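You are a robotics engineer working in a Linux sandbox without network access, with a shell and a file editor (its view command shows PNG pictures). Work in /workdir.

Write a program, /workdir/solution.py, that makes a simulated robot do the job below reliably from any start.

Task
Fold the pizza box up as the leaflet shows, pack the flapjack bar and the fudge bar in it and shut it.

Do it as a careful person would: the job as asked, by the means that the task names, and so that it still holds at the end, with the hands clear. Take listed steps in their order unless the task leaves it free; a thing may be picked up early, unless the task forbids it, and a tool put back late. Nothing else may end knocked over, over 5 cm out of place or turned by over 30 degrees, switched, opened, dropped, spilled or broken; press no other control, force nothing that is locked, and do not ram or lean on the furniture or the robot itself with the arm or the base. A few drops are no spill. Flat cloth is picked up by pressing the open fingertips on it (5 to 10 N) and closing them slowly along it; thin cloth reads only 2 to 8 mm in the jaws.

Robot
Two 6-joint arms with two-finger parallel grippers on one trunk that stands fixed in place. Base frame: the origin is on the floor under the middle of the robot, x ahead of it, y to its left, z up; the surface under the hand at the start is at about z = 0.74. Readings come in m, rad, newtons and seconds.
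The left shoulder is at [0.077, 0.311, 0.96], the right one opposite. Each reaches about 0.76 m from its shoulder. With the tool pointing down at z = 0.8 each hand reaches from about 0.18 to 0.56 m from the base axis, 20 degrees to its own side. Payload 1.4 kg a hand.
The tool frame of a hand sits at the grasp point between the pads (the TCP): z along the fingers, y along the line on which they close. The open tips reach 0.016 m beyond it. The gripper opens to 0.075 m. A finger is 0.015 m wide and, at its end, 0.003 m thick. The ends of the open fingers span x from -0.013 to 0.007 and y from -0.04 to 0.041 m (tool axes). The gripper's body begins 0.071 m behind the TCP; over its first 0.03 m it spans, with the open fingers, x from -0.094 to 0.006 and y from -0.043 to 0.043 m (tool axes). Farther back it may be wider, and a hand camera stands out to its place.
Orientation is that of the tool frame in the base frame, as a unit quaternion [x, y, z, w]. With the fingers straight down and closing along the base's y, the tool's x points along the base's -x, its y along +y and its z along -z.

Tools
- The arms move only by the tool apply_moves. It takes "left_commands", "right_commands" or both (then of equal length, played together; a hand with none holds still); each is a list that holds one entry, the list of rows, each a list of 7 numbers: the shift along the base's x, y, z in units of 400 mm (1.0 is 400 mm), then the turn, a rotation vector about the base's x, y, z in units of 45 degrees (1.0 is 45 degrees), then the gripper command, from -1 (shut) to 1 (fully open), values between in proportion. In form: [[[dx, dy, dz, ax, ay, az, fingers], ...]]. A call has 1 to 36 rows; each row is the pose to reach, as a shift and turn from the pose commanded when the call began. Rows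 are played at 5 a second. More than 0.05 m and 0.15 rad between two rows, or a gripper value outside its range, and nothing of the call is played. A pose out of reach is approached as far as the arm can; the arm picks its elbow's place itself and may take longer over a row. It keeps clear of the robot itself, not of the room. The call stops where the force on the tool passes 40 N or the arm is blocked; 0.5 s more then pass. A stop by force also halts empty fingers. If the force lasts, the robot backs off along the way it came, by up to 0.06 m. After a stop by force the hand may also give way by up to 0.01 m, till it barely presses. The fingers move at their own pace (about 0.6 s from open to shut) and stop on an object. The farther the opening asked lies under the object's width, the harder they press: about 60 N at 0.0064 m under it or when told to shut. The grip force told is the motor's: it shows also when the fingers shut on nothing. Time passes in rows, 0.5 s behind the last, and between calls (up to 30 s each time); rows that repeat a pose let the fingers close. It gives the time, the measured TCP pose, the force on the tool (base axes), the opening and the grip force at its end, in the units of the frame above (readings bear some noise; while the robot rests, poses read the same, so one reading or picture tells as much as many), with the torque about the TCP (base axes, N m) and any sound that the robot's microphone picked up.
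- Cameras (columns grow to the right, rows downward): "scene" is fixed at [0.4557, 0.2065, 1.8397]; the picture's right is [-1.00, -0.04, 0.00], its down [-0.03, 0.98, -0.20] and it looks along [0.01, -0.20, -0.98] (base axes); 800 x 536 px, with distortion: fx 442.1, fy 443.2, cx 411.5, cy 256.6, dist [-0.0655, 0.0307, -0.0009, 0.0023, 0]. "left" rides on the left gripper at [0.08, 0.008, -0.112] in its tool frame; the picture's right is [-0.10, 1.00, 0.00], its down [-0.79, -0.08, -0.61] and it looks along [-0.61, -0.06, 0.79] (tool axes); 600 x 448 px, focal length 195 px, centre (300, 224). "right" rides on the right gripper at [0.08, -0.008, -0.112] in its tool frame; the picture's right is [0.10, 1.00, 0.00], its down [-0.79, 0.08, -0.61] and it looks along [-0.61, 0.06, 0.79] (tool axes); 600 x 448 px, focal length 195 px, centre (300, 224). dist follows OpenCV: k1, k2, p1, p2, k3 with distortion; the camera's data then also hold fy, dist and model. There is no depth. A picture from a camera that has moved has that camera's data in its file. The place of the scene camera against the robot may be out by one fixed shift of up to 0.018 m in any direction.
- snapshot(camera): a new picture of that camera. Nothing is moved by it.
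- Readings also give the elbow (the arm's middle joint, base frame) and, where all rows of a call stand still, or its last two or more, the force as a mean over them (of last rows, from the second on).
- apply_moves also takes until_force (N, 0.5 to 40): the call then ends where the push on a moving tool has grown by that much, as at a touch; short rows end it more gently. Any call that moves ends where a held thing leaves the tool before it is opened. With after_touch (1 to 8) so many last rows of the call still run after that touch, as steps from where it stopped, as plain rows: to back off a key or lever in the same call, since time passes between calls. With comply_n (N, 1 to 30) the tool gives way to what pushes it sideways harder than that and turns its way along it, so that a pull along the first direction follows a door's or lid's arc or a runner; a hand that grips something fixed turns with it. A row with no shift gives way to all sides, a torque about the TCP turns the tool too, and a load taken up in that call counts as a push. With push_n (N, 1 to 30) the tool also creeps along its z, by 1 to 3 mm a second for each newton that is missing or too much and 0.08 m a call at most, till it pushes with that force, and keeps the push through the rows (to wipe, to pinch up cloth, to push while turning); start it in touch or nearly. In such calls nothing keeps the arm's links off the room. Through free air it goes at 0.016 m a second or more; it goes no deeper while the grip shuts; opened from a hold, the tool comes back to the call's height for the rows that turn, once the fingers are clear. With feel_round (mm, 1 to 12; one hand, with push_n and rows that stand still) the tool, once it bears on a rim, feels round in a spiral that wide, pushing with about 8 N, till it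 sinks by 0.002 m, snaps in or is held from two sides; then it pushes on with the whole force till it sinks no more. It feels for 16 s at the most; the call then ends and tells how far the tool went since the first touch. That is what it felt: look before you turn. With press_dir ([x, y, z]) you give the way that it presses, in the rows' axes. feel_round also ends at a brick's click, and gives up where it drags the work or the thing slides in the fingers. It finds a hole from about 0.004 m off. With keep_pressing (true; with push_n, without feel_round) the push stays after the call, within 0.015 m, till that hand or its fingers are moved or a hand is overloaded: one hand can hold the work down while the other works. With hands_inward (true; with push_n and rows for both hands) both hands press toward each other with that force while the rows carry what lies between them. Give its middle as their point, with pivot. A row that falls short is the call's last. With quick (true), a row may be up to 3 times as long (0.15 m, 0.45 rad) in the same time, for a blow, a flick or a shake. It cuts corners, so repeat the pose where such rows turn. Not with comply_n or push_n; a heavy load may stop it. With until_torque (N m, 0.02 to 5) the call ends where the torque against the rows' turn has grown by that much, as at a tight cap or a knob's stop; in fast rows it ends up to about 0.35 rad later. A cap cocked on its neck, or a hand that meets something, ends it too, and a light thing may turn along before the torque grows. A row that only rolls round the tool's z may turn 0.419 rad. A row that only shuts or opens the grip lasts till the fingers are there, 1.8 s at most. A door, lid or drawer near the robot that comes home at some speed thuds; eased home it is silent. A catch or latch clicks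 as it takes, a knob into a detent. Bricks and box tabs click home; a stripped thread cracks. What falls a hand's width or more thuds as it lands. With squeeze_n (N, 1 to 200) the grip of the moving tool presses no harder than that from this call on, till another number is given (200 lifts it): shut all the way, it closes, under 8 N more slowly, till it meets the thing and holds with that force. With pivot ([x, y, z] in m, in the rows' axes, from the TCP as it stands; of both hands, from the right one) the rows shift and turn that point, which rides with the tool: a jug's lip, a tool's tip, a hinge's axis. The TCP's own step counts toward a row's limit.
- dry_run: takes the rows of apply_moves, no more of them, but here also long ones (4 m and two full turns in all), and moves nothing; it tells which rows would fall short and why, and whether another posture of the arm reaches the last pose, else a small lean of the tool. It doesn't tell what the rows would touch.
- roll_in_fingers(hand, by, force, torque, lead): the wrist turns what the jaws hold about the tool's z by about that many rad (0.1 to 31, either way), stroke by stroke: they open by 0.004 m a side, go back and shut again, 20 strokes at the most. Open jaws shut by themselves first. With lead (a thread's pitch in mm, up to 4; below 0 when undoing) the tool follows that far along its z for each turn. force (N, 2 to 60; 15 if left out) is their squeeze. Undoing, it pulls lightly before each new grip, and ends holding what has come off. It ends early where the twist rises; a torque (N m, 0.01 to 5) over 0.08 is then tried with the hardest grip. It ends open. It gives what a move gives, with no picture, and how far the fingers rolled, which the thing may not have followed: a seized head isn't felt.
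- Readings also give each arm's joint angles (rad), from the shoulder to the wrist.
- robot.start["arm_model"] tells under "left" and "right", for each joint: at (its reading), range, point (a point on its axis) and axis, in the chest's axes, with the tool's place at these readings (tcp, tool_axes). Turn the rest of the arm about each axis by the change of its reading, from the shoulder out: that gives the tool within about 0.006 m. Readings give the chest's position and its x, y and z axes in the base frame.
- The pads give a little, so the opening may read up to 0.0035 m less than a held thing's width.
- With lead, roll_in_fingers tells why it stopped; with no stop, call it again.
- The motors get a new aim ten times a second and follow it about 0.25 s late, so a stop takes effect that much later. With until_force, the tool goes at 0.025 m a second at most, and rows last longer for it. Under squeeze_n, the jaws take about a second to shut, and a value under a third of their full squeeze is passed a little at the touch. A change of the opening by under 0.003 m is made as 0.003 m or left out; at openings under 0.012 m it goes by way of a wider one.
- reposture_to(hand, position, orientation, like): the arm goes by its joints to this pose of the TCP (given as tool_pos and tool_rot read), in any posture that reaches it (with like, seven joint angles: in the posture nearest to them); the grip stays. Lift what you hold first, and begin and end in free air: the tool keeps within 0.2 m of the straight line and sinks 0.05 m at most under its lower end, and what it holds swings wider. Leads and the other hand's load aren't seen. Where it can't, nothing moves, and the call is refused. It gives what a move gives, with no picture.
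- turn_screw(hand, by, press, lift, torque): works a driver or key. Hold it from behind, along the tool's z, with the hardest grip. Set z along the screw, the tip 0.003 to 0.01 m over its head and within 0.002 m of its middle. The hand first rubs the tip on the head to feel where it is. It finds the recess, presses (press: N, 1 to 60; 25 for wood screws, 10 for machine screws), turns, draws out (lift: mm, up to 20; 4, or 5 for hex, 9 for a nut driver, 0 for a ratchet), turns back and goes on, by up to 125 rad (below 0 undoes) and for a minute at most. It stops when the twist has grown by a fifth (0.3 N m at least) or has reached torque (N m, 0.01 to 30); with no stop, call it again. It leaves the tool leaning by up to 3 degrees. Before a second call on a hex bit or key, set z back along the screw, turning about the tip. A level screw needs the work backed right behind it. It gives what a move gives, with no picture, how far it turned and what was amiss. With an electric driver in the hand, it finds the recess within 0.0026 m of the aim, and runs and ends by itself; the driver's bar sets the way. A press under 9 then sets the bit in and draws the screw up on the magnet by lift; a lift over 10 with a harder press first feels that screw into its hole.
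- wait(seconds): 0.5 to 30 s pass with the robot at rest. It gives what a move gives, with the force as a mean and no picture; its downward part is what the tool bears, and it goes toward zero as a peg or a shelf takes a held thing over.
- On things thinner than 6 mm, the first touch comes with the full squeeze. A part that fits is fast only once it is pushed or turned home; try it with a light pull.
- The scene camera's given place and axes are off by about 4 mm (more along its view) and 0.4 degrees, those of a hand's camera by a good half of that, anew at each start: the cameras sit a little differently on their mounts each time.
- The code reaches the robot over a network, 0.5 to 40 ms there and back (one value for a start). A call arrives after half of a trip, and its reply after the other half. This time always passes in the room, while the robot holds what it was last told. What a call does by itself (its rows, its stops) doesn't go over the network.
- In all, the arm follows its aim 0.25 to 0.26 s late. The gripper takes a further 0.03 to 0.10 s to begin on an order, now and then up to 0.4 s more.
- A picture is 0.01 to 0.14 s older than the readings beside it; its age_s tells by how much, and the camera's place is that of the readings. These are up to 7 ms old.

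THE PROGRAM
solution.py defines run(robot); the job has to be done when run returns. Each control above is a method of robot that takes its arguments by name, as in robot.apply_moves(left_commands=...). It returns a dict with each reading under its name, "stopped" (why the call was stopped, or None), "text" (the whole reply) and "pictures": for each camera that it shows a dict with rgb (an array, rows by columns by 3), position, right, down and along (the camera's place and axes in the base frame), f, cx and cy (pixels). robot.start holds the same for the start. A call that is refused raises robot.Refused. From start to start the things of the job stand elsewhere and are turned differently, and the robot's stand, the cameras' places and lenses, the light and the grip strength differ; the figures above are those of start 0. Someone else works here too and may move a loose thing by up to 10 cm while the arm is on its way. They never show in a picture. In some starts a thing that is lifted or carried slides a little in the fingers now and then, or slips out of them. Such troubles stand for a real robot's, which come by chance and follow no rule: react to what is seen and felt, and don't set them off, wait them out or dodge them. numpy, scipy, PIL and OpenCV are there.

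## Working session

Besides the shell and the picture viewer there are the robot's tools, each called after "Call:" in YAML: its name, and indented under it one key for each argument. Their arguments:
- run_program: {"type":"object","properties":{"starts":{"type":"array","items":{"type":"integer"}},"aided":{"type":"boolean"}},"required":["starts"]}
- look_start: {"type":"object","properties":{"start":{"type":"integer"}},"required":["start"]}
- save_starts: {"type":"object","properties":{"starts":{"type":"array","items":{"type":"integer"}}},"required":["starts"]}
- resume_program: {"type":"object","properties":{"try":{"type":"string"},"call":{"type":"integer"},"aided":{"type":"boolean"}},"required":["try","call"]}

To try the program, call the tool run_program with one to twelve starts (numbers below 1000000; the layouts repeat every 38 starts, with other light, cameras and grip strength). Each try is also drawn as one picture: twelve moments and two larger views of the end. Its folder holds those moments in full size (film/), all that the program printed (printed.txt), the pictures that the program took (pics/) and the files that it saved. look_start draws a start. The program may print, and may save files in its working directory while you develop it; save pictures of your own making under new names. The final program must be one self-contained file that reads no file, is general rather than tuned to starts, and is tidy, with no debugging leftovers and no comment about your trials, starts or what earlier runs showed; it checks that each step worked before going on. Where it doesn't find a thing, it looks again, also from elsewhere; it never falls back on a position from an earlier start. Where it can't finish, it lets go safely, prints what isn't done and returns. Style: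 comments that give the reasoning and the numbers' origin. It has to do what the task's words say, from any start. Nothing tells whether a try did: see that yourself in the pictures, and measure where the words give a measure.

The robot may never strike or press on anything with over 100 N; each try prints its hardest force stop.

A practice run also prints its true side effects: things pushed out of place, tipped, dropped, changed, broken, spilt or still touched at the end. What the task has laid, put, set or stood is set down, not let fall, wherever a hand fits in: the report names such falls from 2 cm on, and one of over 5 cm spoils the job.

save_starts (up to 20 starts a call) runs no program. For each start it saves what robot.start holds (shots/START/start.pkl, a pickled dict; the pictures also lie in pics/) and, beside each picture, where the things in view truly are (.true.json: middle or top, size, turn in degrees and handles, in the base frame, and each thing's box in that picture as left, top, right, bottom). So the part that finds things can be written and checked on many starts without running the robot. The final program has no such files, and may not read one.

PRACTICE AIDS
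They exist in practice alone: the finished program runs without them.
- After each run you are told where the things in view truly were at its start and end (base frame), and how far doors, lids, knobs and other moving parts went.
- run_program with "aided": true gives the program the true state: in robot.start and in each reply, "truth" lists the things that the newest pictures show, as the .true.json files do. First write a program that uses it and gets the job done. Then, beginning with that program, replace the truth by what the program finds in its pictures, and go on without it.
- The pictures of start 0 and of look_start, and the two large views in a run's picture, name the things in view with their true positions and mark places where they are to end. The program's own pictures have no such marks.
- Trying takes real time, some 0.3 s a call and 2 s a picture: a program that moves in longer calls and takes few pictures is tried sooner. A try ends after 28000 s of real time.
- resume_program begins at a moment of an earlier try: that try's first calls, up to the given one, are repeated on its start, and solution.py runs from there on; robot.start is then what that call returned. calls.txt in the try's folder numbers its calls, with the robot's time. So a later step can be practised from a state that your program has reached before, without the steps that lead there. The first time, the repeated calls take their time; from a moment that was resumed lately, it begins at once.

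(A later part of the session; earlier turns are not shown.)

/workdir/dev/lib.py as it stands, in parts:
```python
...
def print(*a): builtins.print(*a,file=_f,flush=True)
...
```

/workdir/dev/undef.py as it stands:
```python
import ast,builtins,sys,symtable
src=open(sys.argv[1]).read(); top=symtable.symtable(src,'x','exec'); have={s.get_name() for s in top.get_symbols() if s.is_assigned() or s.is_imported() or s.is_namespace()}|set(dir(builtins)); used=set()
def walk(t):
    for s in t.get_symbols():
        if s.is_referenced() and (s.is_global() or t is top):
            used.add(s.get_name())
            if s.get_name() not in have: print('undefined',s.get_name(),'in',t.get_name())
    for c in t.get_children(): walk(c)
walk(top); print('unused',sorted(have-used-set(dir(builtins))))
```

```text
truly, at the start (base frame, m): pizza box middle [0.352, -0.19, 0.741], turned 118.0 degrees; flapjack bar middle [0.534, 0.136, 0.748], turned -25.0 degrees; pizza box inside top [0.35, -0.19, 0.743], turned 118.0 degrees; fudge bar middle [0.595, -0.025, 0.748], turned 1.0 degrees; pizza box back wall middle [0.247, -0.244, 0.741], turned to -0.0 degrees (shut 90.0, open 0.0); pizza box left side middle [0.404, -0.29, 0.741], turned to 0.0 degrees (shut 90.0, open 0.0); pizza box right side middle [0.299, -0.089, 0.741], turned to 0.0 degrees (shut 90.0, open 0.0); pizza box left back ear middle [0.3, -0.344, 0.741], turned to 0.0 degrees (shut 90.0, open 0.0); pizza box front wall middle [0.457, -0.135, 0.741], turned to -0.0 degrees (shut 90.0, open 0.0); pizza box right back ear middle [0.195, -0.144, 0.741], turned to 0.0 degrees (shut 90.0, open 0.0); pizza box wall top middle [0.483, -0.121, 0.741], turned to -0.0 degrees (shut 90.0, open 0.0); pizza box left front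 ear middle [0.508, -0.235, 0.741], turned to -0.0 degrees (shut 90.0, open 0.0); pizza box right front ear middle [0.404, -0.035, 0.741], turned to -0.0 degrees (shut 90.0, open 0.0); pizza box lid middle [0.147, -0.297, 0.741], turned to 0.0 degrees (shut 90.0, open 0.0); pizza box inner wall middle [0.509, -0.107, 0.741], turned to -0.0 degrees (shut 90.0, open 0.0); pizza box left lid wing middle [0.191, -0.389, 0.741], turned to 0.0 degrees (shut 90.0, open 0.0)
truly, at the end (base frame, m): pizza box middle [0.428, 0.025, 0.741], turned 180.0 degrees; flapjack bar middle [0.462, 0.023, 0.751], turned -91.0 degrees; pizza box inside top [0.428, 0.023, 0.743], turned 180.0 degrees; fudge bar middle [0.395, 0.017, 0.751], turned -89.0 degrees; pizza box wall top middle [0.429, 0.113, 0.795], turned to 81.8 degrees (shut 90.0, open 0.0); pizza box front wall middle [0.429, 0.117, 0.768], turned to 89.5 degrees (shut 90.0, open 0.0); pizza box inner wall middle [0.429, 0.11, 0.769], turned to 97.3 degrees (shut 90.0, open 0.0); pizza box lid flap middle [0.429, 0.105, 0.766], turned to 85.7 degrees (shut 90.0, open 0.0); leaflet middle [0.62, -0.365, 0.873], turned -129.0 degrees; pizza box right back ear middle [0.371, -0.063, 0.768], turned to 90.1 degrees (shut 90.0, open 0.0); pizza box back wall middle [0.428, -0.068, 0.768], turned to 88.0 degrees (shut 90.0, open 0.0); pizza box right side middle [0.342, 0.025, 0.768], turned to 89.6 degrees (shut 90.0, open 0.0); pizza box right lid wing middle [0.346, 0.021, 0.77], turned to 89.3 degrees (shut 90.0, open 0.0); pizza box lid middle [0.428, 0.018, 0.791], turned to 94.1 degrees (shut 90.0, open 0.0)
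truly, parts that move: pizza box back wall turns from 90 (shut) to 0 (open) degrees: -0 at the start, -0.6 to 90.5 on the way, 88 at the end; pizza box left side turns from 90 (shut) to 0 (open) degrees: 0 at the start, 0 to 143.9 on the way, 89.6 at the end; pizza box right side turns from 90 (shut) to 0 (open) degrees: 0 at the start, 0 to 136.7 on the way, 89.6 at the end; pizza box left back ear turns from 90 (shut) to 0 (open) degrees: 0 at the start, -21.1 to 159.7 on the way, 90.1 at the end; pizza box front wall turns from 90 (shut) to 0 (open) degrees: -0 at the start, -0.2 to 93.2 on the way, 89.5 at the end; pizza box right back ear turns from 90 (shut) to 0 (open) degrees: 0 at the start, -4.3 to 165.9 on the way, 90.1 at the end; pizza box wall top turns from 90 (shut) to 0 (open) degrees: -0 at the start, -0 to 83.3 on the way, 81.8 at the end; pizza box left front ear turns from 90 (shut) to 0 (open) degrees: -0 at the start, -21.1 to 144.4 on the way, 89.6 at the end
The box is folded, packed and shut.

start 100: the program ran to its end; ended at 1463 s after 641 calls; force stops 3, the hardest at 40 N; side effects: none; picture: runs/106_start100/film.png
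truly, at the start (base frame, m): pizza box middle [0.28, -0.162, 0.741], turned 105.0 degrees; flapjack bar middle [0.496, 0.137, 0.748], turned 18.0 degrees; pizza box inside top [0.278, -0.162, 0.743], turned 105.0 degrees; fudge bar middle [0.64, -0.006, 0.748], turned -104.0 degrees; pizza box left side middle [0.309, -0.271, 0.741], turned to -0.0 degrees (shut 90.0, open 0.0); pizza box left front ear middle [0.422, -0.241, 0.741], turned to -0.0 degrees (shut 90.0, open 0.0); pizza box front wall middle [0.395, -0.132, 0.741], turned to -0.0 degrees (shut 90.0, open 0.0); pizza box wall top middle [0.423, -0.124, 0.741], turned to -0.0 degrees (shut 90.0, open 0.0); pizza box left back ear middle [0.195, -0.301, 0.741], turned to 0.0 degrees (shut 90.0, open 0.0); pizza box back wall middle [0.166, -0.192, 0.741], turned to -0.0 degrees (shut 90.0, open 0.0); pizza box inner wall middle [0.452, -0.117, 0.741], turned to -0.0 degrees (shut 90.0, open 0.0); pizza box right side middle [0.252, -0.052, 0.741], turned to 0.0 degrees (shut 90.0, open 0.0); pizza box right front ear middle [0.365, -0.023, 0.741], turned to -0.0 degrees (shut 90.0, open 0.0); pizza box right back ear middle [0.138, -0.082, 0.741], turned to 0.0 degrees (shut 90.0, open 0.0); leaflet middle [0.671, -0.375, 0.873], turned -134.0 degrees
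truly, at the end (base frame, m): pizza box middle [0.448, 0.017, 0.741], turned 180.0 degrees; flapjack bar middle [0.446, -0.016, 0.751], turned 0.0 degrees; pizza box inside top [0.448, 0.015, 0.743], turned 180.0 degrees; fudge bar middle [0.449, 0.052, 0.751], turned -1.0 degrees; pizza box wall top middle [0.449, 0.105, 0.795], turned to 78.9 degrees (shut 90.0, open 0.0); pizza box front wall middle [0.449, 0.109, 0.768], turned to 89.6 degrees (shut 90.0, open 0.0); pizza box inner wall middle [0.449, 0.102, 0.77], turned to 100.2 degrees (shut 90.0, open 0.0); pizza box right back ear middle [0.391, -0.071, 0.768], turned to 90.2 degrees (shut 90.0, open 0.0); pizza box lid flap middle [0.449, 0.097, 0.766], turned to 85.9 degrees (shut 90.0, open 0.0); pizza box back wall middle [0.448, -0.076, 0.768], turned to 88.2 degrees (shut 90.0, open 0.0); leaflet middle [0.671, -0.375, 0.873], turned -134.0 degrees; pizza box right side middle [0.362, 0.017, 0.768], turned to 89.6 degrees (shut 90.0, open 0.0); pizza box right lid wing middle [0.367, 0.013, 0.77], turned to 91.0 degrees (shut 90.0, open 0.0)
truly, parts that move: pizza box left side turns from 90 (shut) to 0 (open) degrees: -0 at the start, -0 to 141.2 on the way, 89.6 at the end; pizza box left front ear turns from 90 (shut) to 0 (open) degrees: -0 at the start, -13.7 to 145.7 on the way, 89.6 at the end; pizza box front wall turns from 90 (shut) to 0 (open) degrees: -0 at the start, -0 to 91.5 on the way, 89.6 at the end; pizza box wall top turns from 90 (shut) to 0 (open) degrees: -0 at the start, -0 to 80.4 on the way, 78.9 at the end; pizza box left back ear turns from 90 (shut) to 0 (open) degrees: 0 at the start, -13.6 to 161.4 on the way, 90.1 at the end; pizza box back wall turns from 90 (shut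) to 0 (open) degrees: -0 at the start, -0.6 to 90.5 on the way, 88.2 at the end; pizza box inner wall turns from 90 (shut) to 0 (open) degrees: -0 at the start, -0 to 124.3 on the way, 100.2 at the end; pizza box right side turns from 90 (shut) to 0 (open) degrees: 0 at the start, 0 to 139.8 on the way, 89.6 at the end
The box is folded, packed and shut.

start 101: the program ran to its end; ended at 1353 s after 577 calls; force stops 0; side effects: none; picture: runs/106_start101/film.png
truly, at the start (base frame, m): pizza box middle [0.379, -0.199, 0.741], turned 129.0 degrees; flapjack bar middle [0.485, 0.147, 0.748], turned 31.0 degrees; pizza box inside top [0.377, -0.2, 0.743], turned 129.0 degrees; fudge bar middle [0.565, 0.117, 0.748], turned -134.0 degrees; pizza box back wall middle [0.287, -0.274, 0.741], turned to -0.0 degrees (shut 90.0, open 0.0); pizza box right back ear middle [0.216, -0.186, 0.741], turned to 0.0 degrees (shut 90.0, open 0.0); pizza box left back ear middle [0.359, -0.361, 0.741], turned to 0.0 degrees (shut 90.0, open 0.0); pizza box right side middle [0.307, -0.111, 0.741], turned to 0.0 degrees (shut 90.0, open 0.0); pizza box left side middle [0.45, -0.287, 0.741], turned to 0.0 degrees (shut 90.0, open 0.0); pizza box lid middle [0.2, -0.345, 0.741], turned to 0.0 degrees (shut 90.0, open 0.0); pizza box right lid wing middle [0.132, -0.268, 0.741], turned to 0.0 degrees (shut 90.0, open 0.0); pizza box left lid wing middle [0.262, -0.427, 0.741], turned to 0.0 degrees (shut 90.0, open 0.0); pizza box front wall middle [0.47, -0.124, 0.741], turned to -0.0 degrees (shut 90.0, open 0.0); pizza box right front ear middle [0.398, -0.037, 0.741], turned to -0.0 degrees (shut 90.0, open 0.0); pizza box wall top middle [0.493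, -0.105, 0.741], turned to -0.0 degrees (shut 90.0, open 0.0); pizza box left front ear middle [0.541, -0.212, 0.741], turned to -0.0 degrees (shut 90.0, open 0.0)
truly, at the end (base frame, m): pizza box middle [0.446, 0.019, 0.741], turned 179.0 degrees; flapjack bar middle [0.475, 0.015, 0.751], turned -90.0 degrees; fudge bar middle [0.406, 0.016, 0.751], turned 87.0 degrees; pizza box wall top middle [0.447, 0.108, 0.795], turned to 78.2 degrees (shut 90.0, open 0.0); pizza box front wall middle [0.447, 0.111, 0.768], turned to 89.6 degrees (shut 90.0, open 0.0); pizza box inner wall middle [0.447, 0.104, 0.77], turned to 100.9 degrees (shut 90.0, open 0.0); pizza box lid flap middle [0.447, 0.1, 0.766], turned to 87.6 degrees (shut 90.0, open 0.0); pizza box right back ear middle [0.387, -0.066, 0.768], turned to 93.7 degrees (shut 90.0, open 0.0); leaflet middle [0.64, -0.399, 0.873], turned -134.0 degrees; pizza box back wall middle [0.444, -0.073, 0.768], turned to 89.6 degrees (shut 90.0, open 0.0); pizza box right side middle [0.359, 0.021, 0.768], turned to 89.7 degrees (shut 90.0, open 0.0); pizza box right lid wing middle [0.364, 0.018, 0.77], turned to 89.5 degrees (shut 90.0, open 0.0)
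truly, parts that move: pizza box back wall turns from 90 (shut) to 0 (open) degrees: -0 at the start, -0.9 to 90.6 on the way, 89.6 at the end; pizza box right back ear turns from 90 (shut) to 0 (open) degrees: 0 at the start, -19.4 to 166.7 on the way, 93.7 at the end; pizza box left back ear turns from 90 (shut) to 0 (open) degrees: 0 at the start, -14.1 to 171.4 on the way, 93.9 at the end; pizza box right side turns from 90 (shut) to 0 (open) degrees: 0 at the start, 0 to 143.4 on the way, 89.7 at the end; pizza box left side turns from 90 (shut) to 0 (open) degrees: 0 at the start, 0 to 141.4 on the way, 89.7 at the end; pizza box lid turns from 90 (shut) to 0 (open) degrees: 0 at the start, -3.1 to 92.6 on the way, 92.6 at the end; pizza box right lid wing turns from 90 (shut) to 0 (open) degrees: 0 at the start, 0 to 159.5 on the way, 89.5 at the end; pizza box left lid wing turns from 90 (shut) to 0 (open) degrees: 0 at the start, 0 to 152.2 on the way, 88.1 at the end
The box is folded, packed and shut.

start 102: the program ran to its end; ended at 1420 s after 624 calls; force stops 1, the hardest at 40 N; side effects: none; picture: runs/106_start102/film.png
truly, at the start (base frame, m): pizza box middle [0.404, -0.175, 0.741], turned 175.0 degrees; flapjack bar middle [0.431, 0.183, 0.748], turned 121.0 degrees; pizza box inside top [0.404, -0.176, 0.743], turned 175.0 degrees; fudge bar middle [0.575, 0.191, 0.748], turned 79.0 degrees; pizza box right side middle [0.292, -0.164, 0.741], turned to -0.0 degrees (shut 90.0, open 0.0); pizza box right front ear middle [0.303, -0.047, 0.741], turned to -0.0 degrees (shut 90.0, open 0.0); pizza box front wall middle [0.416, -0.057, 0.741], turned to -0.0 degrees (shut 90.0, open 0.0); pizza box wall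 top middle [0.419, -0.027, 0.741], turned to -0.0 degrees (shut 90.0, open 0.0); pizza box inner wall middle [0.421, 0.002, 0.741], turned to -0.0 degrees (shut 90.0, open 0.0); pizza box right back ear middle [0.281, -0.281, 0.741], turned to 0.0 degrees (shut 90.0, open 0.0); pizza box back wall middle [0.393, -0.292, 0.741], turned to -0.0 degrees (shut 90.0, open 0.0); pizza box left side middle [0.517, -0.185, 0.741], turned to 0.0 degrees (shut 90.0, open 0.0); pizza box left front ear middle [0.528, -0.068, 0.741], turned to -0.0 degrees (shut 90.0, open 0.0); pizza box left back ear middle [0.506, -0.302, 0.741], turned to 0.0 degrees (shut 90.0, open 0.0); pizza box right lid wing middle [0.28, -0.399, 0.741], turned to 0.0 degrees (shut 90.0, open 0.0); pizza box lid middle [0.382, -0.405, 0.741], turned to 0.0 degrees (shut 90.0, open 0.0)
truly, at the end (base frame, m): pizza box middle [0.443, 0.023, 0.741], turned 178.0 degrees; flapjack bar middle [0.448, -0.013, 0.751], turned 178.0 degrees; pizza box inside top [0.443, 0.022, 0.743], turned 178.0 degrees; fudge bar middle [0.443, 0.056, 0.751], turned 179.0 degrees; pizza box wall top middle [0.446, 0.112, 0.795], turned to 78.0 degrees (shut 90.0, open 0.0); pizza box front wall middle [0.446, 0.115, 0.768], turned to 89.6 degrees (shut 90.0, open 0.0); pizza box inner wall middle [0.445, 0.108, 0.77], turned to 101.0 degrees (shut 90.0, open 0.0); pizza box lid flap middle [0.445, 0.104, 0.766], turned to 85.9 degrees (shut 90.0, open 0.0); pizza box right back ear middle [0.383, -0.063, 0.768], turned to 90.4 degrees (shut 90.0, open 0.0); pizza box back wall middle [0.44, -0.069, 0.768], turned to 88.1 degrees (shut 90.0, open 0.0); pizza box right side middle [0.356, 0.026, 0.768], turned to 89.6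 degrees (shut 90.0, open 0.0); pizza box right lid wing middle [0.361, 0.022, 0.77], turned to 90.9 degrees (shut 90.0, open 0.0)
truly, parts that move: pizza box right side turns from 90 (shut) to 0 (open) degrees: -0 at the start, -0 to 145.4 on the way, 89.6 at the end; pizza box right front ear turns from 90 (shut) to 0 (open) degrees: -0 at the start, -25.1 to 152.1 on the way, 89.6 at the end; pizza box front wall turns from 90 (shut) to 0 (open) degrees: -0 at the start, -0.2 to 92.7 on the way, 89.6 at the end; pizza box wall top turns from 90 (shut) to 0 (open) degrees: -0 at the start, -0 to 79.6 on the way, 78 at the end; pizza box inner wall turns from 90 (shut) to 0 (open) degrees: -0 at the start, -0 to 124 on the way, 101 at the end; pizza box right back ear turns from 90 (shut) to 0 (open) degrees: 0 at the start, -25 to 163.9 on the way, 90.4 at the end; pizza box back wall turns from 90 (shut) to 0 (open) degrees: -0 at the start, -1.1 to 90.5 on the way, 88.1 at the end; pizza box left side turns from 90 (shut) to 0 (open) degrees: 0 at the start, 0 to 140.7 on the way, 89.7 at the end
The box is folded, packed and shut.

start 103: the program ran to its end; ended at 1309 s after 579 calls; force stops 1, the hardest at 40 N; side effects: none; picture: runs/106_start103/film.png
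truly, at the start (base frame, m): pizza box middle [0.403, -0.056, 0.741], turned 145.0 degrees; flapjack bar middle [0.604, 0.123, 0.748], turned 158.0 degrees; pizza box inside top [0.402, -0.058, 0.743], turned 145.0 degrees; fudge bar middle [0.723, 0.187, 0.748], turned 107.0 degrees; pizza box back wall middle [0.334, -0.153, 0.741], turned to -0.0 degrees (shut 90.0, open 0.0); pizza box right back ear middle [0.243, -0.087, 0.741], turned to 0.0 degrees (shut 90.0, open 0.0); pizza box lid middle [0.269, -0.245, 0.741], turned to 0.0 degrees (shut 90.0, open 0.0); pizza box right side middle [0.31, 0.009, 0.741], turned to 0.0 degrees (shut 90.0, open 0.0); pizza box left back ear middle [0.427, -0.217, 0.741], turned to 0.0 degrees (shut 90.0, open 0.0); pizza box right lid wing middle [0.183, -0.189, 0.741], turned to 0.0 degrees (shut 90.0, open 0.0); pizza box left side middle [0.495, -0.122, 0.741], turned to 0.0 degrees (shut 90.0, open 0.0); pizza box left lid wing middle [0.351, -0.307, 0.741], turned to 0.0 degrees (shut 90.0, open 0.0); pizza box front wall middle [0.471, 0.04, 0.741], turned to -0.0 degrees (shut 90.0, open 0.0); pizza box right front ear middle [0.378, 0.105, 0.741], turned to -0.0 degrees (shut 90.0, open 0.0); pizza box lid flap middle [0.207, -0.334, 0.741], turned to 0.0 degrees (shut 90.0, open 0.0); pizza box wall top middle [0.488, 0.065, 0.741], turned to -0.0 degrees (shut 90.0, open 0.0)
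truly, at the end (base frame, m): pizza box middle [0.453, -0.037, 0.741], turned 179.0 degrees; flapjack bar middle [0.446, -0.071, 0.751], turned 179.0 degrees; pizza box inside top [0.453, -0.038, 0.743], turned 179.0 degrees; fudge bar middle [0.454, -0.002, 0.751], turned 179.0 degrees; pizza box right back ear middle [0.394, -0.122, 0.768], turned to 94.1 degrees (shut 90.0, open 0.0); pizza box back wall middle [0.452, -0.129, 0.768], turned to 89.2 degrees (shut 90.0, open 0.0); pizza box wall top middle [0.455, 0.052, 0.795], turned to 81.5 degrees (shut 90.0, open 0.0); pizza box right lid wing middle [0.371, -0.038, 0.771], turned to 89.9 degrees (shut 90.0, open 0.0); pizza box right side middle [0.367, -0.035, 0.768], turned to 89.7 degrees (shut 90.0, open 0.0); pizza box front wall middle [0.455, 0.055, 0.768], turned to 89.5 degrees (shut 90.0, open 0.0); pizza box inner wall middle [0.455, 0.048, 0.769], turned to 97.6 degrees (shut 90.0, open 0.0); pizza box lid middle [0.453, -0.042, 0.791], turned to 92.8 degrees (shut 90.0, open 0.0); pizza box lid flap middle [0.455, 0.044, 0.766], turned to 87.3 degrees (shut 90.0, open 0.0)
truly, parts that move: pizza box back wall turns from 90 (shut) to 0 (open) degrees: -0 at the start, -0.3 to 90.5 on the way, 89.2 at the end; pizza box right back ear turns from 90 (shut) to 0 (open) degrees: 0 at the start, -9.3 to 163.6 on the way, 94.1 at the end; pizza box lid turns from 90 (shut) to 0 (open) degrees: 0 at the start, -5.4 to 92.8 on the way, 92.8 at the end; pizza box right side turns from 90 (shut) to 0 (open) degrees: 0 at the start, 0 to 140.5 on the way, 89.7 at the end; pizza box left back ear turns from 90 (shut) to 0 (open) degrees: 0 at the start, -16.9 to 160 on the way, 89.6 at the end; pizza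 box right lid wing turns from 90 (shut) to 0 (open) degrees: 0 at the start, 0 to 155.6 on the way, 89.9 at the end; pizza box left side turns from 90 (shut) to 0 (open) degrees: 0 at the start, 0 to 142.4 on the way, 89.5 at the end; pizza box left lid wing turns from 90 (shut) to 0 (open) degrees: 0 at the start, 0 to 150.7 on the way, 88.1 at the end
The box is folded, packed and shut.

start 104: the program ran to its end; ended at 1321 s after 578 calls; force stops 4, the hardest at 41 N; side effects: none; picture: runs/106_start104/film.png
truly, at the start (base frame, m): pizza box middle [0.397, -0.239, 0.741], turned 145.0 degrees; flapjack bar middle [0.535, 0.074, 0.748], turned 81.0 degrees; pizza box inside top [0.396, -0.24, 0.743], turned 145.0 degrees; fudge bar middle [0.677, -0.158, 0.748], turned 107.0 degrees; pizza box right back ear middle [0.237, -0.27, 0.741], turned to 0.0 degrees (shut 90.0, open 0.0); pizza box back wall middle [0.329, -0.336, 0.741], turned to -0.0 degrees (shut 90.0, open 0.0); pizza box right side middle [0.305, -0.174, 0.741], turned to 0.0 degrees (shut 90.0, open 0.0); pizza box right lid wing middle [0.178, -0.372, 0.741], turned to 0.0 degrees (shut 90.0, open 0.0); pizza box lid middle [0.264, -0.428, 0.741], turned to 0.0 degrees (shut 90.0, open 0.0); pizza box left back ear middle [0.422, -0.4, 0.741], turned to 0.0 degrees (shut 90.0, open 0.0); pizza box right front ear middle [0.372, -0.078, 0.741], turned to -0.0 degrees (shut 90.0, open 0.0); pizza box left side middle [0.49, -0.304, 0.741], turned to 0.0 degrees (shut 90.0, open 0.0); pizza box front wall middle [0.465, -0.142, 0.741], turned to -0.0 degrees (shut 90.0, open 0.0); pizza box left lid wing middle [0.346, -0.49, 0.741], turned to 0.0 degrees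 (shut 90.0, open 0.0); pizza box wall top middle [0.482, -0.118, 0.741], turned to -0.0 degrees (shut 90.0, open 0.0); pizza box inner wall middle [0.499, -0.094, 0.741], turned to -0.0 degrees (shut 90.0, open 0.0)
truly, at the end (base frame, m): pizza box middle [0.451, -0.008, 0.741], turned -179.0 degrees; flapjack bar middle [0.48, -0.011, 0.751], turned 92.0 degrees; pizza box inside top [0.451, -0.01, 0.743], turned -179.0 degrees; fudge bar middle [0.414, -0.009, 0.751], turned 89.0 degrees; leaflet middle [0.56, -0.519, 0.873], turned -136.0 degrees; pizza box right back ear middle [0.395, -0.096, 0.768], turned to 90.8 degrees (shut 90.0, open 0.0); pizza box back wall middle [0.452, -0.1, 0.768], turned to 88.4 degrees (shut 90.0, open 0.0); pizza box wall top middle [0.451, 0.08, 0.795], turned to 78.1 degrees (shut 90.0, open 0.0); pizza box front wall middle [0.451, 0.084, 0.768], turned to 89.6 degrees (shut 90.0, open 0.0); pizza box inner wall middle [0.451, 0.077, 0.77], turned to 100.9 degrees (shut 90.0, open 0.0); pizza box lid flap middle [0.451, 0.072, 0.766], turned to 86.2 degrees (shut 90.0, open 0.0); pizza box right lid wing middle [0.369, -0.013, 0.77], turned to 88.8 degrees (shut 90.0, open 0.0); pizza box right side middle [0.365, -0.009, 0.768], turned to 89.6 degrees (shut 90.0, open 0.0)
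truly, parts that move: pizza box right back ear turns from 90 (shut) to 0 (open) degrees: 0 at the start, -20.5 to 170.6 on the way, 90.8 at the end; pizza box back wall turns from 90 (shut) to 0 (open) degrees: -0 at the start, -0.9 to 90.6 on the way, 88.4 at the end; pizza box right side turns from 90 (shut) to 0 (open) degrees: 0 at the start, 0 to 143.7 on the way, 89.6 at the end; pizza box right lid wing turns from 90 (shut) to 0 (open) degrees: 0 at the start, 0 to 150.8 on the way, 88.8 at the end; pizza box lid turns from 90 (shut) to 0 (open) degrees: 0 at the start, -4.2 to 93.7 on the way, 93.7 at the end; pizza box left back ear turns from 90 (shut) to 0 (open) degrees: 0 at the start, -11.7 to 159.4 on the way, 90.8 at the end; pizza box right front ear turns from 90 (shut) to 0 (open) degrees: -0 at the start, -20.5 to 144.2 on the way, 89.6 at the end; pizza box left side turns from 90 (shut) to 0 (open) degrees: 0 at the start, 0 to 140.3 on the way, 89.6 at the end
The box is folded, packed and shut.
```

```bash
cd /workdir; for d in runs/106_start*; do echo "$d: $(grep -c STUCK $d/out.txt) stuck; $(grep STUCK $d/out.txt | cut -c1-90 | tr '\n' ';') | steps $(grep -c '^#' $d/out.txt) shifts $(grep -c '^shift' $d/out.txt)"; done; cat dev/sum.sh
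```

```text
runs/106_start100: 1 stuck; STUCK an arm cannot follow its way; | steps 36 shifts 4
runs/106_start101: 0 stuck;  | steps 33 shifts 6
runs/106_start102: 0 stuck;  | steps 32 shifts 5
runs/106_start103: 0 stuck;  | steps 34 shifts 4
runs/106_start104: 0 stuck;  | steps 33 shifts 4
runs/106_start60: 0 stuck;  | steps 36 shifts 9
runs/106_start70: 0 stuck;  | steps 33 shifts 4
runs/106_start88: 0 stuck;  | steps 39 shifts 6
runs/106_start94: 0 stuck;  | steps 36 shifts 7
runs/106_start97: 0 stuck;  | steps 34 shifts 5
runs/106_start98: 2 stuck; STUCK a crease has given way;STUCK a crease has given way; | steps 34 shifts 10
runs/106_start99: 0 stuck;  | steps 35 shifts 5
# brief: steps, troubles, wrong estimates
for d in runs/$1*; do echo == $d; grep -E '^#|STUCK|FAIL|GIVE|only|^shift|^slide|^draw|refind|TILT[5-9]|TILT[1-9][0-9]|blocked|OOR|click|seek' $d/out.txt | sed -E -e 's/ hold .* t/ t/' -e 's/ cpu.*//' -e 's/^(#[^:]*):([lr]),[^ ]*/\1\2/' -e "s/.*(left|right) OOR.*(other arm|body|posture|joint [0-9]).*/OOR \1 \2/" -e 's/^(shift .* -> [^ ]*) .*/\1/' -e 's/.*heard: (.*).\]/\1/' | awk '/FAIL|TILT/{if(++k>6)next} {print}' | head -90 | uniq -c | sed -E 's/^ *1 //; s/^ *([0-9]+) /\1x /' | cut -c1-${2:-80} | tr '\n' ';' | sed 's/  */ /g'; echo; tail -1 $d/printed.txt; done
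```

View /workdir/runs/106_start88/film.png

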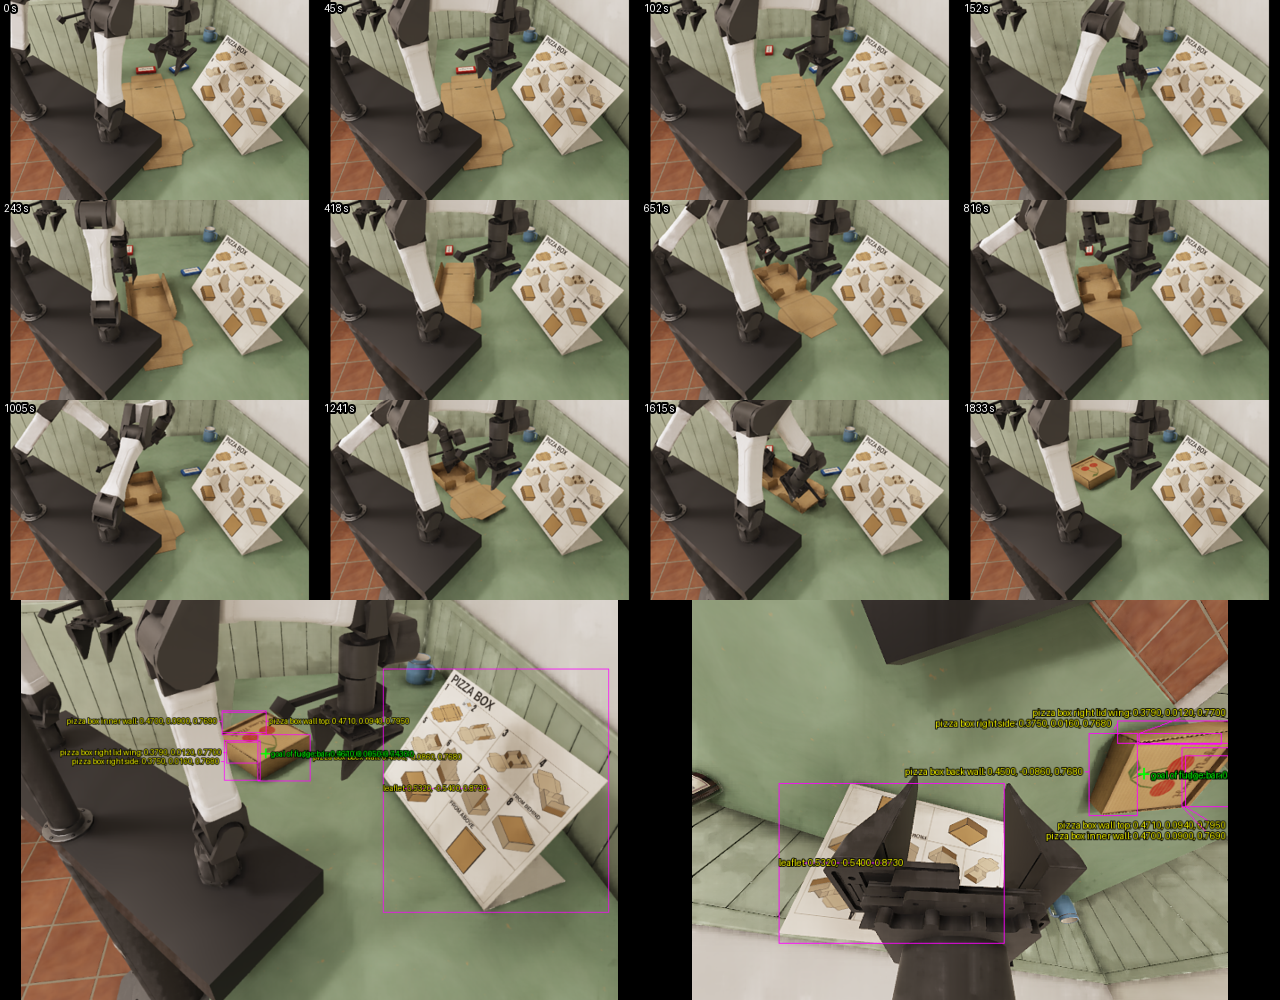

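```bash
cd /workdir; rm -rf dev/src_106; cp -r src dev/src_106; python3 dev/tidy.py; python3 dev/undef.py dev/final.py; wc dev/final.py; sed -n 1,140p dev/final.py
```

```text
clash inverse h hand
3852 lines 179173 bytes; too long: []
unused ['name', 'run']
  3852  25434 179173 dev/final.py
"""Fold the pizza box as its leaflet shows, pack the flapjack bar and the fudge bar in it, and shut it.

The box is modelled as flat panels on hinges. Every picture is fitted with that model, which gives the box's place and
the angle of each crease, and also the errors of the arms and cameras. next_step() reads from this belief what is still
to be done, so a fold that has sprung back or a thing that has been moved is dealt with like any other state. Each step
is planned afresh for both arms, and the box is slid elsewhere when they lack room.

Units: mm, N and seconds; degrees for creases and headings, radians for joints. The box's own axes are u toward its
front wall, v to the left of that, and z up. Short names: p a point, R a rotation whose columns are axes, P an array of
points, q joint angles (in the picture code: pixels).

The planners return a worth, which is the least clearance in mm of the poses they need, beyond a margin for errors, less
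small penalties that favour upright hands and grips in the middle. Above 6 a plan is comfortable; below -15 it is
impossible, and the rest of it isn't looked at.
"""

import copy
import re
from collections import Counter, namedtuple
from contextlib import suppress

import cv2
import numpy as np
from scipy.spatial.distance import cdist
from scipy.spatial.transform import Rotation


# ------------------------------------------------------------------------------------------------------------- geometry

X, Y, Z = np.eye(3)

# The height of the surface under the hands, from the robot's description.
TABLE = 740.0


def turn(vec):
    """Rotation matrix of a rotation vector in radians."""
    return cv2.Rodrigues(np.array(vec, float))[0]


def rot(axis, degrees):
    """Rotation matrix of a turn about a unit axis."""
    return turn(np.asarray(axis, float) * np.radians(degrees))


def rotvec(R):
    return Rotation.from_matrix(R).as_rotvec()


def unit(v):
    return np.asarray(v, float) / (np.linalg.norm(v) + 1e-12)


def cross(a, b):
    """The cross product of two single vectors, many times faster than numpy's."""
    return np.array([a[1] * b[2] - a[2] * b[1], a[2] * b[0] - a[0] * b[2], a[0] * b[1] - a[1] * b[0]])


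def heading(degrees):
    return np.array([np.cos(np.radians(degrees)), np.sin(np.radians(degrees)), 0.0])


def azimuth(v):
    return np.degrees(np.arctan2(v[1], v[0]))


def wrap(degrees):
    return (degrees + 180) % 360 - 180


def ramp(x, a, b):
    """A smooth step from 0 at a to 1 at b."""
    t = np.clip((x - a) / (b - a), 0, 1)
    return t * t * (3 - 2 * t)


# ------------------------------------------------------------------------------------------------------------- the arms

# Link lengths and joint ranges are those of robot.start["arm_model"].
HANDS = 'left', 'right'
SIDE = {'left': 1, 'right': -1}
UPPER, FORE, FORE_BEND, WRIST = 264.0, 252.3, 0.2401, 73.7
TOOL = np.array([44.0, 0.0, 166.6])
Q_LOW = np.array([-2.58, -1.536, 0.4, -1.536, 0.035, -2.059])
Q_HIGH = np.array([2.58, 2.059, 3.054, 1.536, 3.107, 2.059])
STRAIGHT = Q_LOW[2] + 0.025

# The outer corner of the fingertips in the tool's axes, 16 mm beyond the TCP, and the full opening.
TIP = np.array([4.0, 0.0, 16.0])
OPEN = 75.0


def shoulder(hand):
    """The foot of the first joint's axis, at the height of the second."""
    return np.array([60.0, 300.0 * SIDE[hand], 960.0])


def forward(hand, q):
    """TCP, tool axes, and a point on and the axis of each joint."""
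    sign = -SIDE[hand]
    out = np.array([np.cos(sign * q[0]), np.sin(sign * q[0]), 0.0])
    side = np.array([-out[1], out[0], 0.0])

    def link(a):
        return np.sin(a) * out + np.cos(a) * Z

    p0 = shoulder(hand)
    p1 = p0 + 20 * out
    p2 = p1 + UPPER * link(q[1])
    p3 = p2 + FORE * link(q[1] + q[2] - FORE_BEND)
    a = q[1] + q[2] + q[3]
    p4 = p3 + WRIST * link(a)
    x0 = link(a + np.pi / 2)
    b, c = sign * (q[4] - np.pi / 2), sign * q[5]
    z = np.cos(b) * link(a) - np.sin(b) * side
    y0 = np.cos(b) * side + np.sin(b) * link(a)
    R = np.array([np.cos(c) * x0 + np.sin(c) * y0, np.cos(c) * y0 - np.sin(c) * x0, z]).T
    return (p4 + R @ TOOL, R, np.array([p0, p1, p2, p3, p4, p4]),
            np.array([sign * Z, side, side, side, sign * x0, sign * z]))


def inverse(hand, p, R):
    """Joint angles for a TCP pose, elbow up; out of reach, the arm points at it with the elbow as straight as it goes.
    """
    sign = -SIDE[hand]
    wrist = p - R @ TOOL - shoulder(hand)
    az = np.arctan2(wrist[1], wrist[0])
    out = np.array([np.cos(az), np.sin(az), 0.0])
    z = R[:, 2]
    b = np.arcsin(np.clip(z[1] * out[0] - z[0] * out[1], -1, 1))
    a = np.arctan2(z @ out, z[2]) % (2 * np.pi)
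    r, h = np.hypot(wrist[0], wrist[1]) - 20 - WRIST * np.sin(a), wrist[2] - WRIST * np.cos(a)
    e = np.arccos(
        np.clip((r * r + h * h - UPPER ** 2 - FORE ** 2) / (2 * UPPER * FORE), -1, np.cos(STRAIGHT - FORE_BEND)))
    q1 = np.arctan2(r, h) - np.arctan2(FORE * np.sin(e), UPPER + FORE * np.cos(e))
    x0 = np.cos(a) * out - np.sin(a) * Z
    c = np.arctan2(R[:, 0] @ cross(z, x0), R[:, 0] @ x0)
    return np.array([sign * az, q1, e + FORE_BEND, a - q1 - e - FORE_BEND, np.pi / 2 - sign * b, sign * c])
```

```bash
cd /workdir; grep -n -i -E "truth|pickle|open\(|log\(|rep\(|imwrite|start [0-9]|trial|earlier run|runs/|debug" dev/final.py | head -20; grep -n -A14 "^def scan" dev/final.py; grep -n -A22 "^def work\|^def run" dev/final.py
```

```text
300:    L = np.log(image[(image.max(-1) > 35) & (image.max(-1) < 245)])
324:        red = np.log(image[..., 0] / image[..., 1])
325:        green = np.log(image[..., 1] / image[..., 2])
327:        self.light = np.log(image[..., :2].mean(-1) + 6)
633:def scan(view, y, i, mean, sd):
634-    """The angle of crease i that fits the picture best, and how far off other angles lie that fit about as well."""
635-    angles = np.arange(max(mean - 2.8 * sd, -1.0), min(mean + 2.8 * sd, 2.4), 0.045)
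636-    scores = try_angles(view, y, i, angles).sum(2) @ [1, -1] - 1.25 * ((angles - mean) / sd) ** 2
637-    best = angles[scores.argmax()]
638-    likely = np.exp((scores - scores.max()) / 2.5)
639-    return best, np.sqrt(likely @ (angles - best) ** 2 / likely.sum())
640-
641-
642-# ---------------------------------------------------------------------------------- finding things in the scene picture
643-
644-# Things are looked for in a map of the table with cells of this size, over all that the arms can get near.
645-CELL = 4.0
646-MAP_X, MAP_Y = np.arange(-100, 1000, CELL), np.arange(-800, 600, CELL)
647-BARS = 'flapjack', 'fudge'
3838:def run(robot):
3839-    """Do the job, and say how it ended."""
3840-    body = Body(robot)
3841-    try:
3842-        step = do_job(body)
3843-        astray = ', '.join(n for n in EARS + WINGS if body.belief.box().angles[n] < 50)
3844-        news = (f'Not done: "{step.name}" and the steps after it.' if step
3845-                else f'The box is shut, but this is not folded in: {astray}.' if astray
3846-                else 'The box is folded, packed and shut.')
3847-    except (Stuck, body.robot.Refused, np.linalg.LinAlgError) as why:
3848-        news = f'The job is not done: {why}.'
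3849-    stand_back(body)
3850-    print(news)
3851-    if body.tries['raise the lid'] and not body.back_folded:
3852-        print('Out of order: the back wall went up only after the wings had been folded.')
```

```bash
cd /workdir; cp dev/final.py solution.py; cp dev/final.py dev/solution_107.py; python3 -c "import solution; print('ok')"
```

```text
ok
```

Call:
run_program:
  starts: [105,106,107,108,109,110,111,112,113,114,115,116]

```text
start 105: the program ran to its end; ended at 1342 s after 582 calls; force stops 1, the hardest at 40 N; side effects: none; picture: runs/107_start105/film.png
truly, at the start (base frame, m): pizza box middle [0.406, -0.162, 0.741], turned 153.0 degrees; flapjack bar middle [0.417, 0.118, 0.748], turned -122.0 degrees; pizza box inside top [0.405, -0.164, 0.743], turned 153.0 degrees; fudge bar middle [0.642, 0.001, 0.748], turned -149.0 degrees; pizza box right side middle [0.305, -0.111, 0.741], turned to 0.0 degrees (shut 90.0, open 0.0); pizza box right back ear middle [0.252, -0.216, 0.741], turned to 0.0 degrees (shut 90.0, open 0.0); pizza box back wall middle [0.352, -0.268, 0.741], turned to -0.0 degrees (shut 90.0, open 0.0); pizza box right front ear middle [0.358, -0.007, 0.741], turned to -0.0 degrees (shut 90.0, open 0.0); pizza box right lid wing middle [0.208, -0.325, 0.741], turned to 0.0 degrees (shut 90.0, open 0.0); pizza box front wall middle [0.459, -0.057, 0.741], turned to -0.0 degrees (shut 90.0, open 0.0); pizza box lid middle [0.301, -0.369, 0.741], turned to 0.0 degrees (shut 90.0, open 0.0); pizza box left side middle [0.507, -0.214, 0.741], turned to 0.0 degrees (shut 90.0, open 0.0); pizza box wall top middle [0.473, -0.03, 0.741], turned to -0.0 degrees (shut 90.0, open 0.0); pizza box left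 back ear middle [0.453, -0.318, 0.741], turned to 0.0 degrees (shut 90.0, open 0.0); pizza box inner wall middle [0.486, -0.004, 0.741], turned to -0.0 degrees (shut 90.0, open 0.0); pizza box left front ear middle [0.56, -0.109, 0.741], turned to -0.0 degrees (shut 90.0, open 0.0)
truly, at the end (base frame, m): pizza box middle [0.44, 0.002, 0.741], turned 180.0 degrees; flapjack bar middle [0.437, 0.029, 0.751], turned 178.0 degrees; pizza box inside top [0.44, 0.0, 0.743], turned 180.0 degrees; fudge bar middle [0.443, -0.041, 0.751], turned -180.0 degrees; leaflet middle [0.543, -0.47, 0.873], turned -133.0 degrees; pizza box wall top middle [0.441, 0.091, 0.795], turned to 78.9 degrees (shut 90.0, open 0.0); pizza box right back ear middle [0.382, -0.083, 0.768], turned to 95.8 degrees (shut 90.0, open 0.0); pizza box front wall middle [0.441, 0.094, 0.768], turned to 89.6 degrees (shut 90.0, open 0.0); pizza box inner wall middle [0.441, 0.087, 0.77], turned to 100.2 degrees (shut 90.0, open 0.0); pizza box back wall middle [0.44, -0.089, 0.768], turned to 90.5 degrees (shut 90.0, open 0.0); pizza box lid flap middle [0.44, 0.084, 0.766], turned to 88.7 degrees (shut 90.0, open 0.0); pizza box right side middle [0.353, 0.003, 0.768], turned to 89.7 degrees (shut 90.0, open 0.0); pizza box right lid wing middle [0.358, 0.001, 0.77], turned to 89.5 degrees (shut 90.0, open 0.0)
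truly, parts that move: pizza box right side turns from 90 (shut) to 0 (open) degrees: 0 at the start, 0 to 141 on the way, 89.7 at the end; pizza box right back ear turns from 90 (shut) to 0 (open) degrees: 0 at the start, -10.4 to 168.4 on the way, 95.8 at the end; pizza box back wall turns from 90 (shut) to 0 (open) degrees: -0 at the start, -0.6 to 90.6 on the way, 90.5 at the end; pizza box right front ear turns from 90 (shut) to 0 (open) degrees: -0 at the start, -10.2 to 151.1 on the way, 89.6 at the end; pizza box right lid wing turns from 90 (shut) to 0 (open) degrees: 0 at the start, 0 to 154.9 on the way, 89.5 at the end; pizza box front wall turns from 90 (shut) to 0 (open) degrees: -0 at the start, -0.1 to 91.2 on the way, 89.6 at the end; pizza box lid turns from 90 (shut) to 0 (open) degrees: 0 at the start, -4.9 to 91.6 on the way, 91.6 at the end; pizza box left side turns from 90 (shut) to 0 (open) degrees: 0 at the start, 0 to 140.2 on the way, 89.6 at the end
The box is folded, packed and shut.

start 106: the program ran to its end; ended at 1395 s after 604 calls; force stops 0; side effects: none; picture: runs/107_start106/film.png
truly, at the start (base frame, m): pizza box middle [0.334, -0.205, 0.741], turned 115.0 degrees; flapjack bar middle [0.423, 0.124, 0.748], turned 145.0 degrees; pizza box inside top [0.332, -0.205, 0.743], turned 115.0 degrees; fudge bar middle [0.568, 0.081, 0.748], turned 155.0 degrees; pizza box front wall middle [0.441, -0.155, 0.741], turned to -0.0 degrees (shut 90.0, open 0.0); pizza box wall top middle [0.468, -0.143, 0.741], turned to -0.0 degrees (shut 90.0, open 0.0); pizza box left side middle [0.381, -0.307, 0.741], turned to 0.0 degrees (shut 90.0, open 0.0); pizza box left front ear middle [0.488, -0.258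, 0.741], turned to -0.0 degrees (shut 90.0, open 0.0); pizza box right side middle [0.286, -0.102, 0.741], turned to 0.0 degrees (shut 90.0, open 0.0); pizza box inner wall middle [0.495, -0.13, 0.741], turned to -0.0 degrees (shut 90.0, open 0.0); pizza box right front ear middle [0.393, -0.053, 0.741], turned to -0.0 degrees (shut 90.0, open 0.0); pizza box back wall middle [0.226, -0.254, 0.741], turned to -0.0 degrees (shut 90.0, open 0.0); pizza box left back ear middle [0.274, -0.356, 0.741], turned to 0.0 degrees (shut 90.0, open 0.0); leaflet middle [0.446, -0.456, 0.873], turned -141.0 degrees; pizza box right back ear middle [0.18, -0.151, 0.741], turned to 0.0 degrees (shut 90.0, open 0.0); pizza box lid middle [0.124, -0.301, 0.741], turned to 0.0 degrees (shut 90.0, open 0.0)
truly, at the end (base frame, m): pizza box middle [0.423, 0.042, 0.741], turned 172.0 degrees; flapjack bar middle [0.451, 0.032, 0.751], turned 84.0 degrees; pizza box inside top [0.422, 0.04, 0.743], turned 172.0 degrees; fudge bar middle [0.386, 0.043, 0.751], turned 82.0 degrees; leaflet middle [0.453, -0.465, 0.873], turned -143.0 degrees; pizza box wall top middle [0.435, 0.129, 0.795], turned to 79.6 degrees (shut 90.0, open 0.0); pizza box front wall middle [0.436, 0.133, 0.768], turned to 89.6 degrees (shut 90.0, open 0.0); pizza box inner wall middle [0.435, 0.126, 0.77], turned to 99.5 degrees (shut 90.0, open 0.0); pizza box lid flap middle [0.434, 0.122, 0.766], turned to 86.7 degrees (shut 90.0, open 0.0); pizza box right side middle [0.337, 0.054, 0.768], turned to 89.7 degrees (shut 90.0, open 0.0); pizza box right lid wing middle [0.341, 0.05, 0.77], turned to 89.8 degrees (shut 90.0, open 0.0); pizza box right back ear middle [0.354, -0.036, 0.768], turned to 92.8 degrees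 (shut 90.0, open 0.0); pizza box back wall middle [0.41, -0.049, 0.768], turned to 88.9 degrees (shut 90.0, open 0.0); pizza box lid middle [0.422, 0.036, 0.791], turned to 93.3 degrees (shut 90.0, open 0.0); pizza box left back ear middle [0.467, -0.054, 0.768], turned to 89.7 degrees (shut 90.0, open 0.0)
truly, parts that move: pizza box front wall turns from 90 (shut) to 0 (open) degrees: -0 at the start, -0.1 to 92.1 on the way, 89.6 at the end; pizza box wall top turns from 90 (shut) to 0 (open) degrees: -0 at the start, -0 to 81.2 on the way, 79.6 at the end; pizza box left side turns from 90 (shut) to 0 (open) degrees: 0 at the start, 0 to 141.2 on the way, 89.5 at the end; pizza box left front ear turns from 90 (shut) to 0 (open) degrees: -0 at the start, -13.6 to 143.6 on the way, 89.6 at the end; pizza box right side turns from 90 (shut) to 0 (open) degrees: 0 at the start, 0 to 140.3 on the way, 89.7 at the end; pizza box inner wall turns from 90 (shut) to 0 (open) degrees: -0 at the start, -0.4 to 124.1 on the way, 99.5 at the end; pizza box right front ear turns from 90 (shut) to 0 (open) degrees: -0 at the start, -11.8 to 147.6 on the way, 89.6 at the end; pizza box back wall turns from 90 (shut) to 0 (open) degrees: -0 at the start, -0.9 to 90.6 on the way, 88.9 at the end
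The box is folded, packed and shut.

start 107: the program ran to its end; ended at 1405 s after 595 calls; force stops 2, the hardest at 40 N; side effects: none; picture: runs/107_start107/film.png
truly, at the start (base frame, m): pizza box middle [0.436, -0.156, 0.741], turned 109.0 degrees; flapjack bar middle [0.579, 0.079, 0.748], turned -151.0 degrees; pizza box inside top [0.434, -0.156, 0.743], turned 109.0 degrees; fudge bar middle [0.662, -0.033, 0.748], turned -43.0 degrees; pizza box back wall middle [0.324, -0.195, 0.741], turned to -0.0 degrees (shut 90.0, open 0.0); pizza box left back ear middle [0.362, -0.301, 0.741], turned to 0.0 degrees (shut 90.0, open 0.0); pizza box lid middle [0.217, -0.232, 0.741], turned to 0.0 degrees (shut 90.0, open 0.0); pizza box left lid wing middle [0.248, -0.33, 0.741], turned to 0.0 degrees (shut 90.0, open 0.0); pizza box right back ear middle [0.288, -0.088, 0.741], turned to 0.0 degrees (shut 90.0, open 0.0); pizza box left side middle [0.473, -0.263, 0.741], turned to -0.0 degrees (shut 90.0, open 0.0); pizza box right lid wing middle [0.18, -0.136, 0.741], turned to 0.0 degrees (shut 90.0, open 0.0); pizza box right side middle [0.399, -0.049, 0.741], turned to 0.0 degrees (shut 90.0, open 0.0); pizza box front wall middle [0.548, -0.117, 0.741], turned to -0.0 degrees (shut 90.0, open 0.0); pizza box left front ear middle [0.584, -0.224, 0.741], turned to -0.0 degrees (shut 90.0, open 0.0); pizza box wall top middle [0.576, -0.107, 0.741], turned to -0.0 degrees (shut 90.0, open 0.0); pizza box right front ear middle [0.51, -0.011, 0.741], turned to -0.0 degrees (shut 90.0, open 0.0)
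truly, at the end (base frame, m): pizza box middle [0.459, -0.048, 0.741], turned 179.0 degrees; flapjack bar middle [0.462, -0.086, 0.751], turned 178.0 degrees; fudge bar middle [0.467, -0.015, 0.751], turned -4.0 degrees; pizza box right back ear middle [0.4, -0.134, 0.768], turned to 90.0 degrees (shut 90.0, open 0.0); pizza box back wall middle [0.457, -0.14, 0.768], turned to 88.8 degrees (shut 90.0, open 0.0); pizza box right lid wing middle [0.377, -0.049, 0.77], turned to 88.6 degrees (shut 90.0, open 0.0); pizza box right side middle [0.372, -0.045, 0.768], turned to 89.6 degrees (shut 90.0, open 0.0); leaflet middle [0.652, -0.435, 0.873], turned -114.0 degrees; pizza box lid middle [0.459, -0.054, 0.791], turned to 93.4 degrees (shut 90.0, open 0.0); pizza box wall top middle [0.461, 0.041, 0.795], turned to 80.8 degrees (shut 90.0, open 0.0); pizza box front wall middle [0.461, 0.044, 0.768], turned to 89.5 degrees (shut 90.0, open 0.0); pizza box inner wall middle [0.461, 0.037, 0.769], turned to 98.4 degrees (shut 90.0, open 0.0)
truly, parts that move: pizza box back wall turns from 90 (shut) to 0 (open) degrees: -0 at the start, -1.2 to 90.5 on the way, 88.8 at the end; pizza box left back ear turns from 90 (shut) to 0 (open) degrees: 0 at the start, -13.2 to 166.2 on the way, 94.1 at the end; pizza box lid turns from 90 (shut) to 0 (open) degrees: 0 at the start, -6 to 93.4 on the way, 93.4 at the end; pizza box left lid wing turns from 90 (shut) to 0 (open) degrees: 0 at the start, 0 to 149.1 on the way, 88.4 at the end; pizza box right back ear turns from 90 (shut) to 0 (open) degrees: 0 at the start, -10.8 to 164.3 on the way, 90 at the end; pizza box left side turns from 90 (shut) to 0 (open) degrees: -0 at the start, -0 to 141 on the way, 89.7 at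 the end; pizza box right lid wing turns from 90 (shut) to 0 (open) degrees: 0 at the start, 0 to 157.6 on the way, 88.6 at the end; pizza box right side turns from 90 (shut) to 0 (open) degrees: 0 at the start, 0 to 139.9 on the way, 89.6 at the end
The box is folded, packed and shut.

start 108: the program ran to its end; ended at 1284 s after 563 calls; force stops 0; side effects: none; picture: runs/107_start108/film.png
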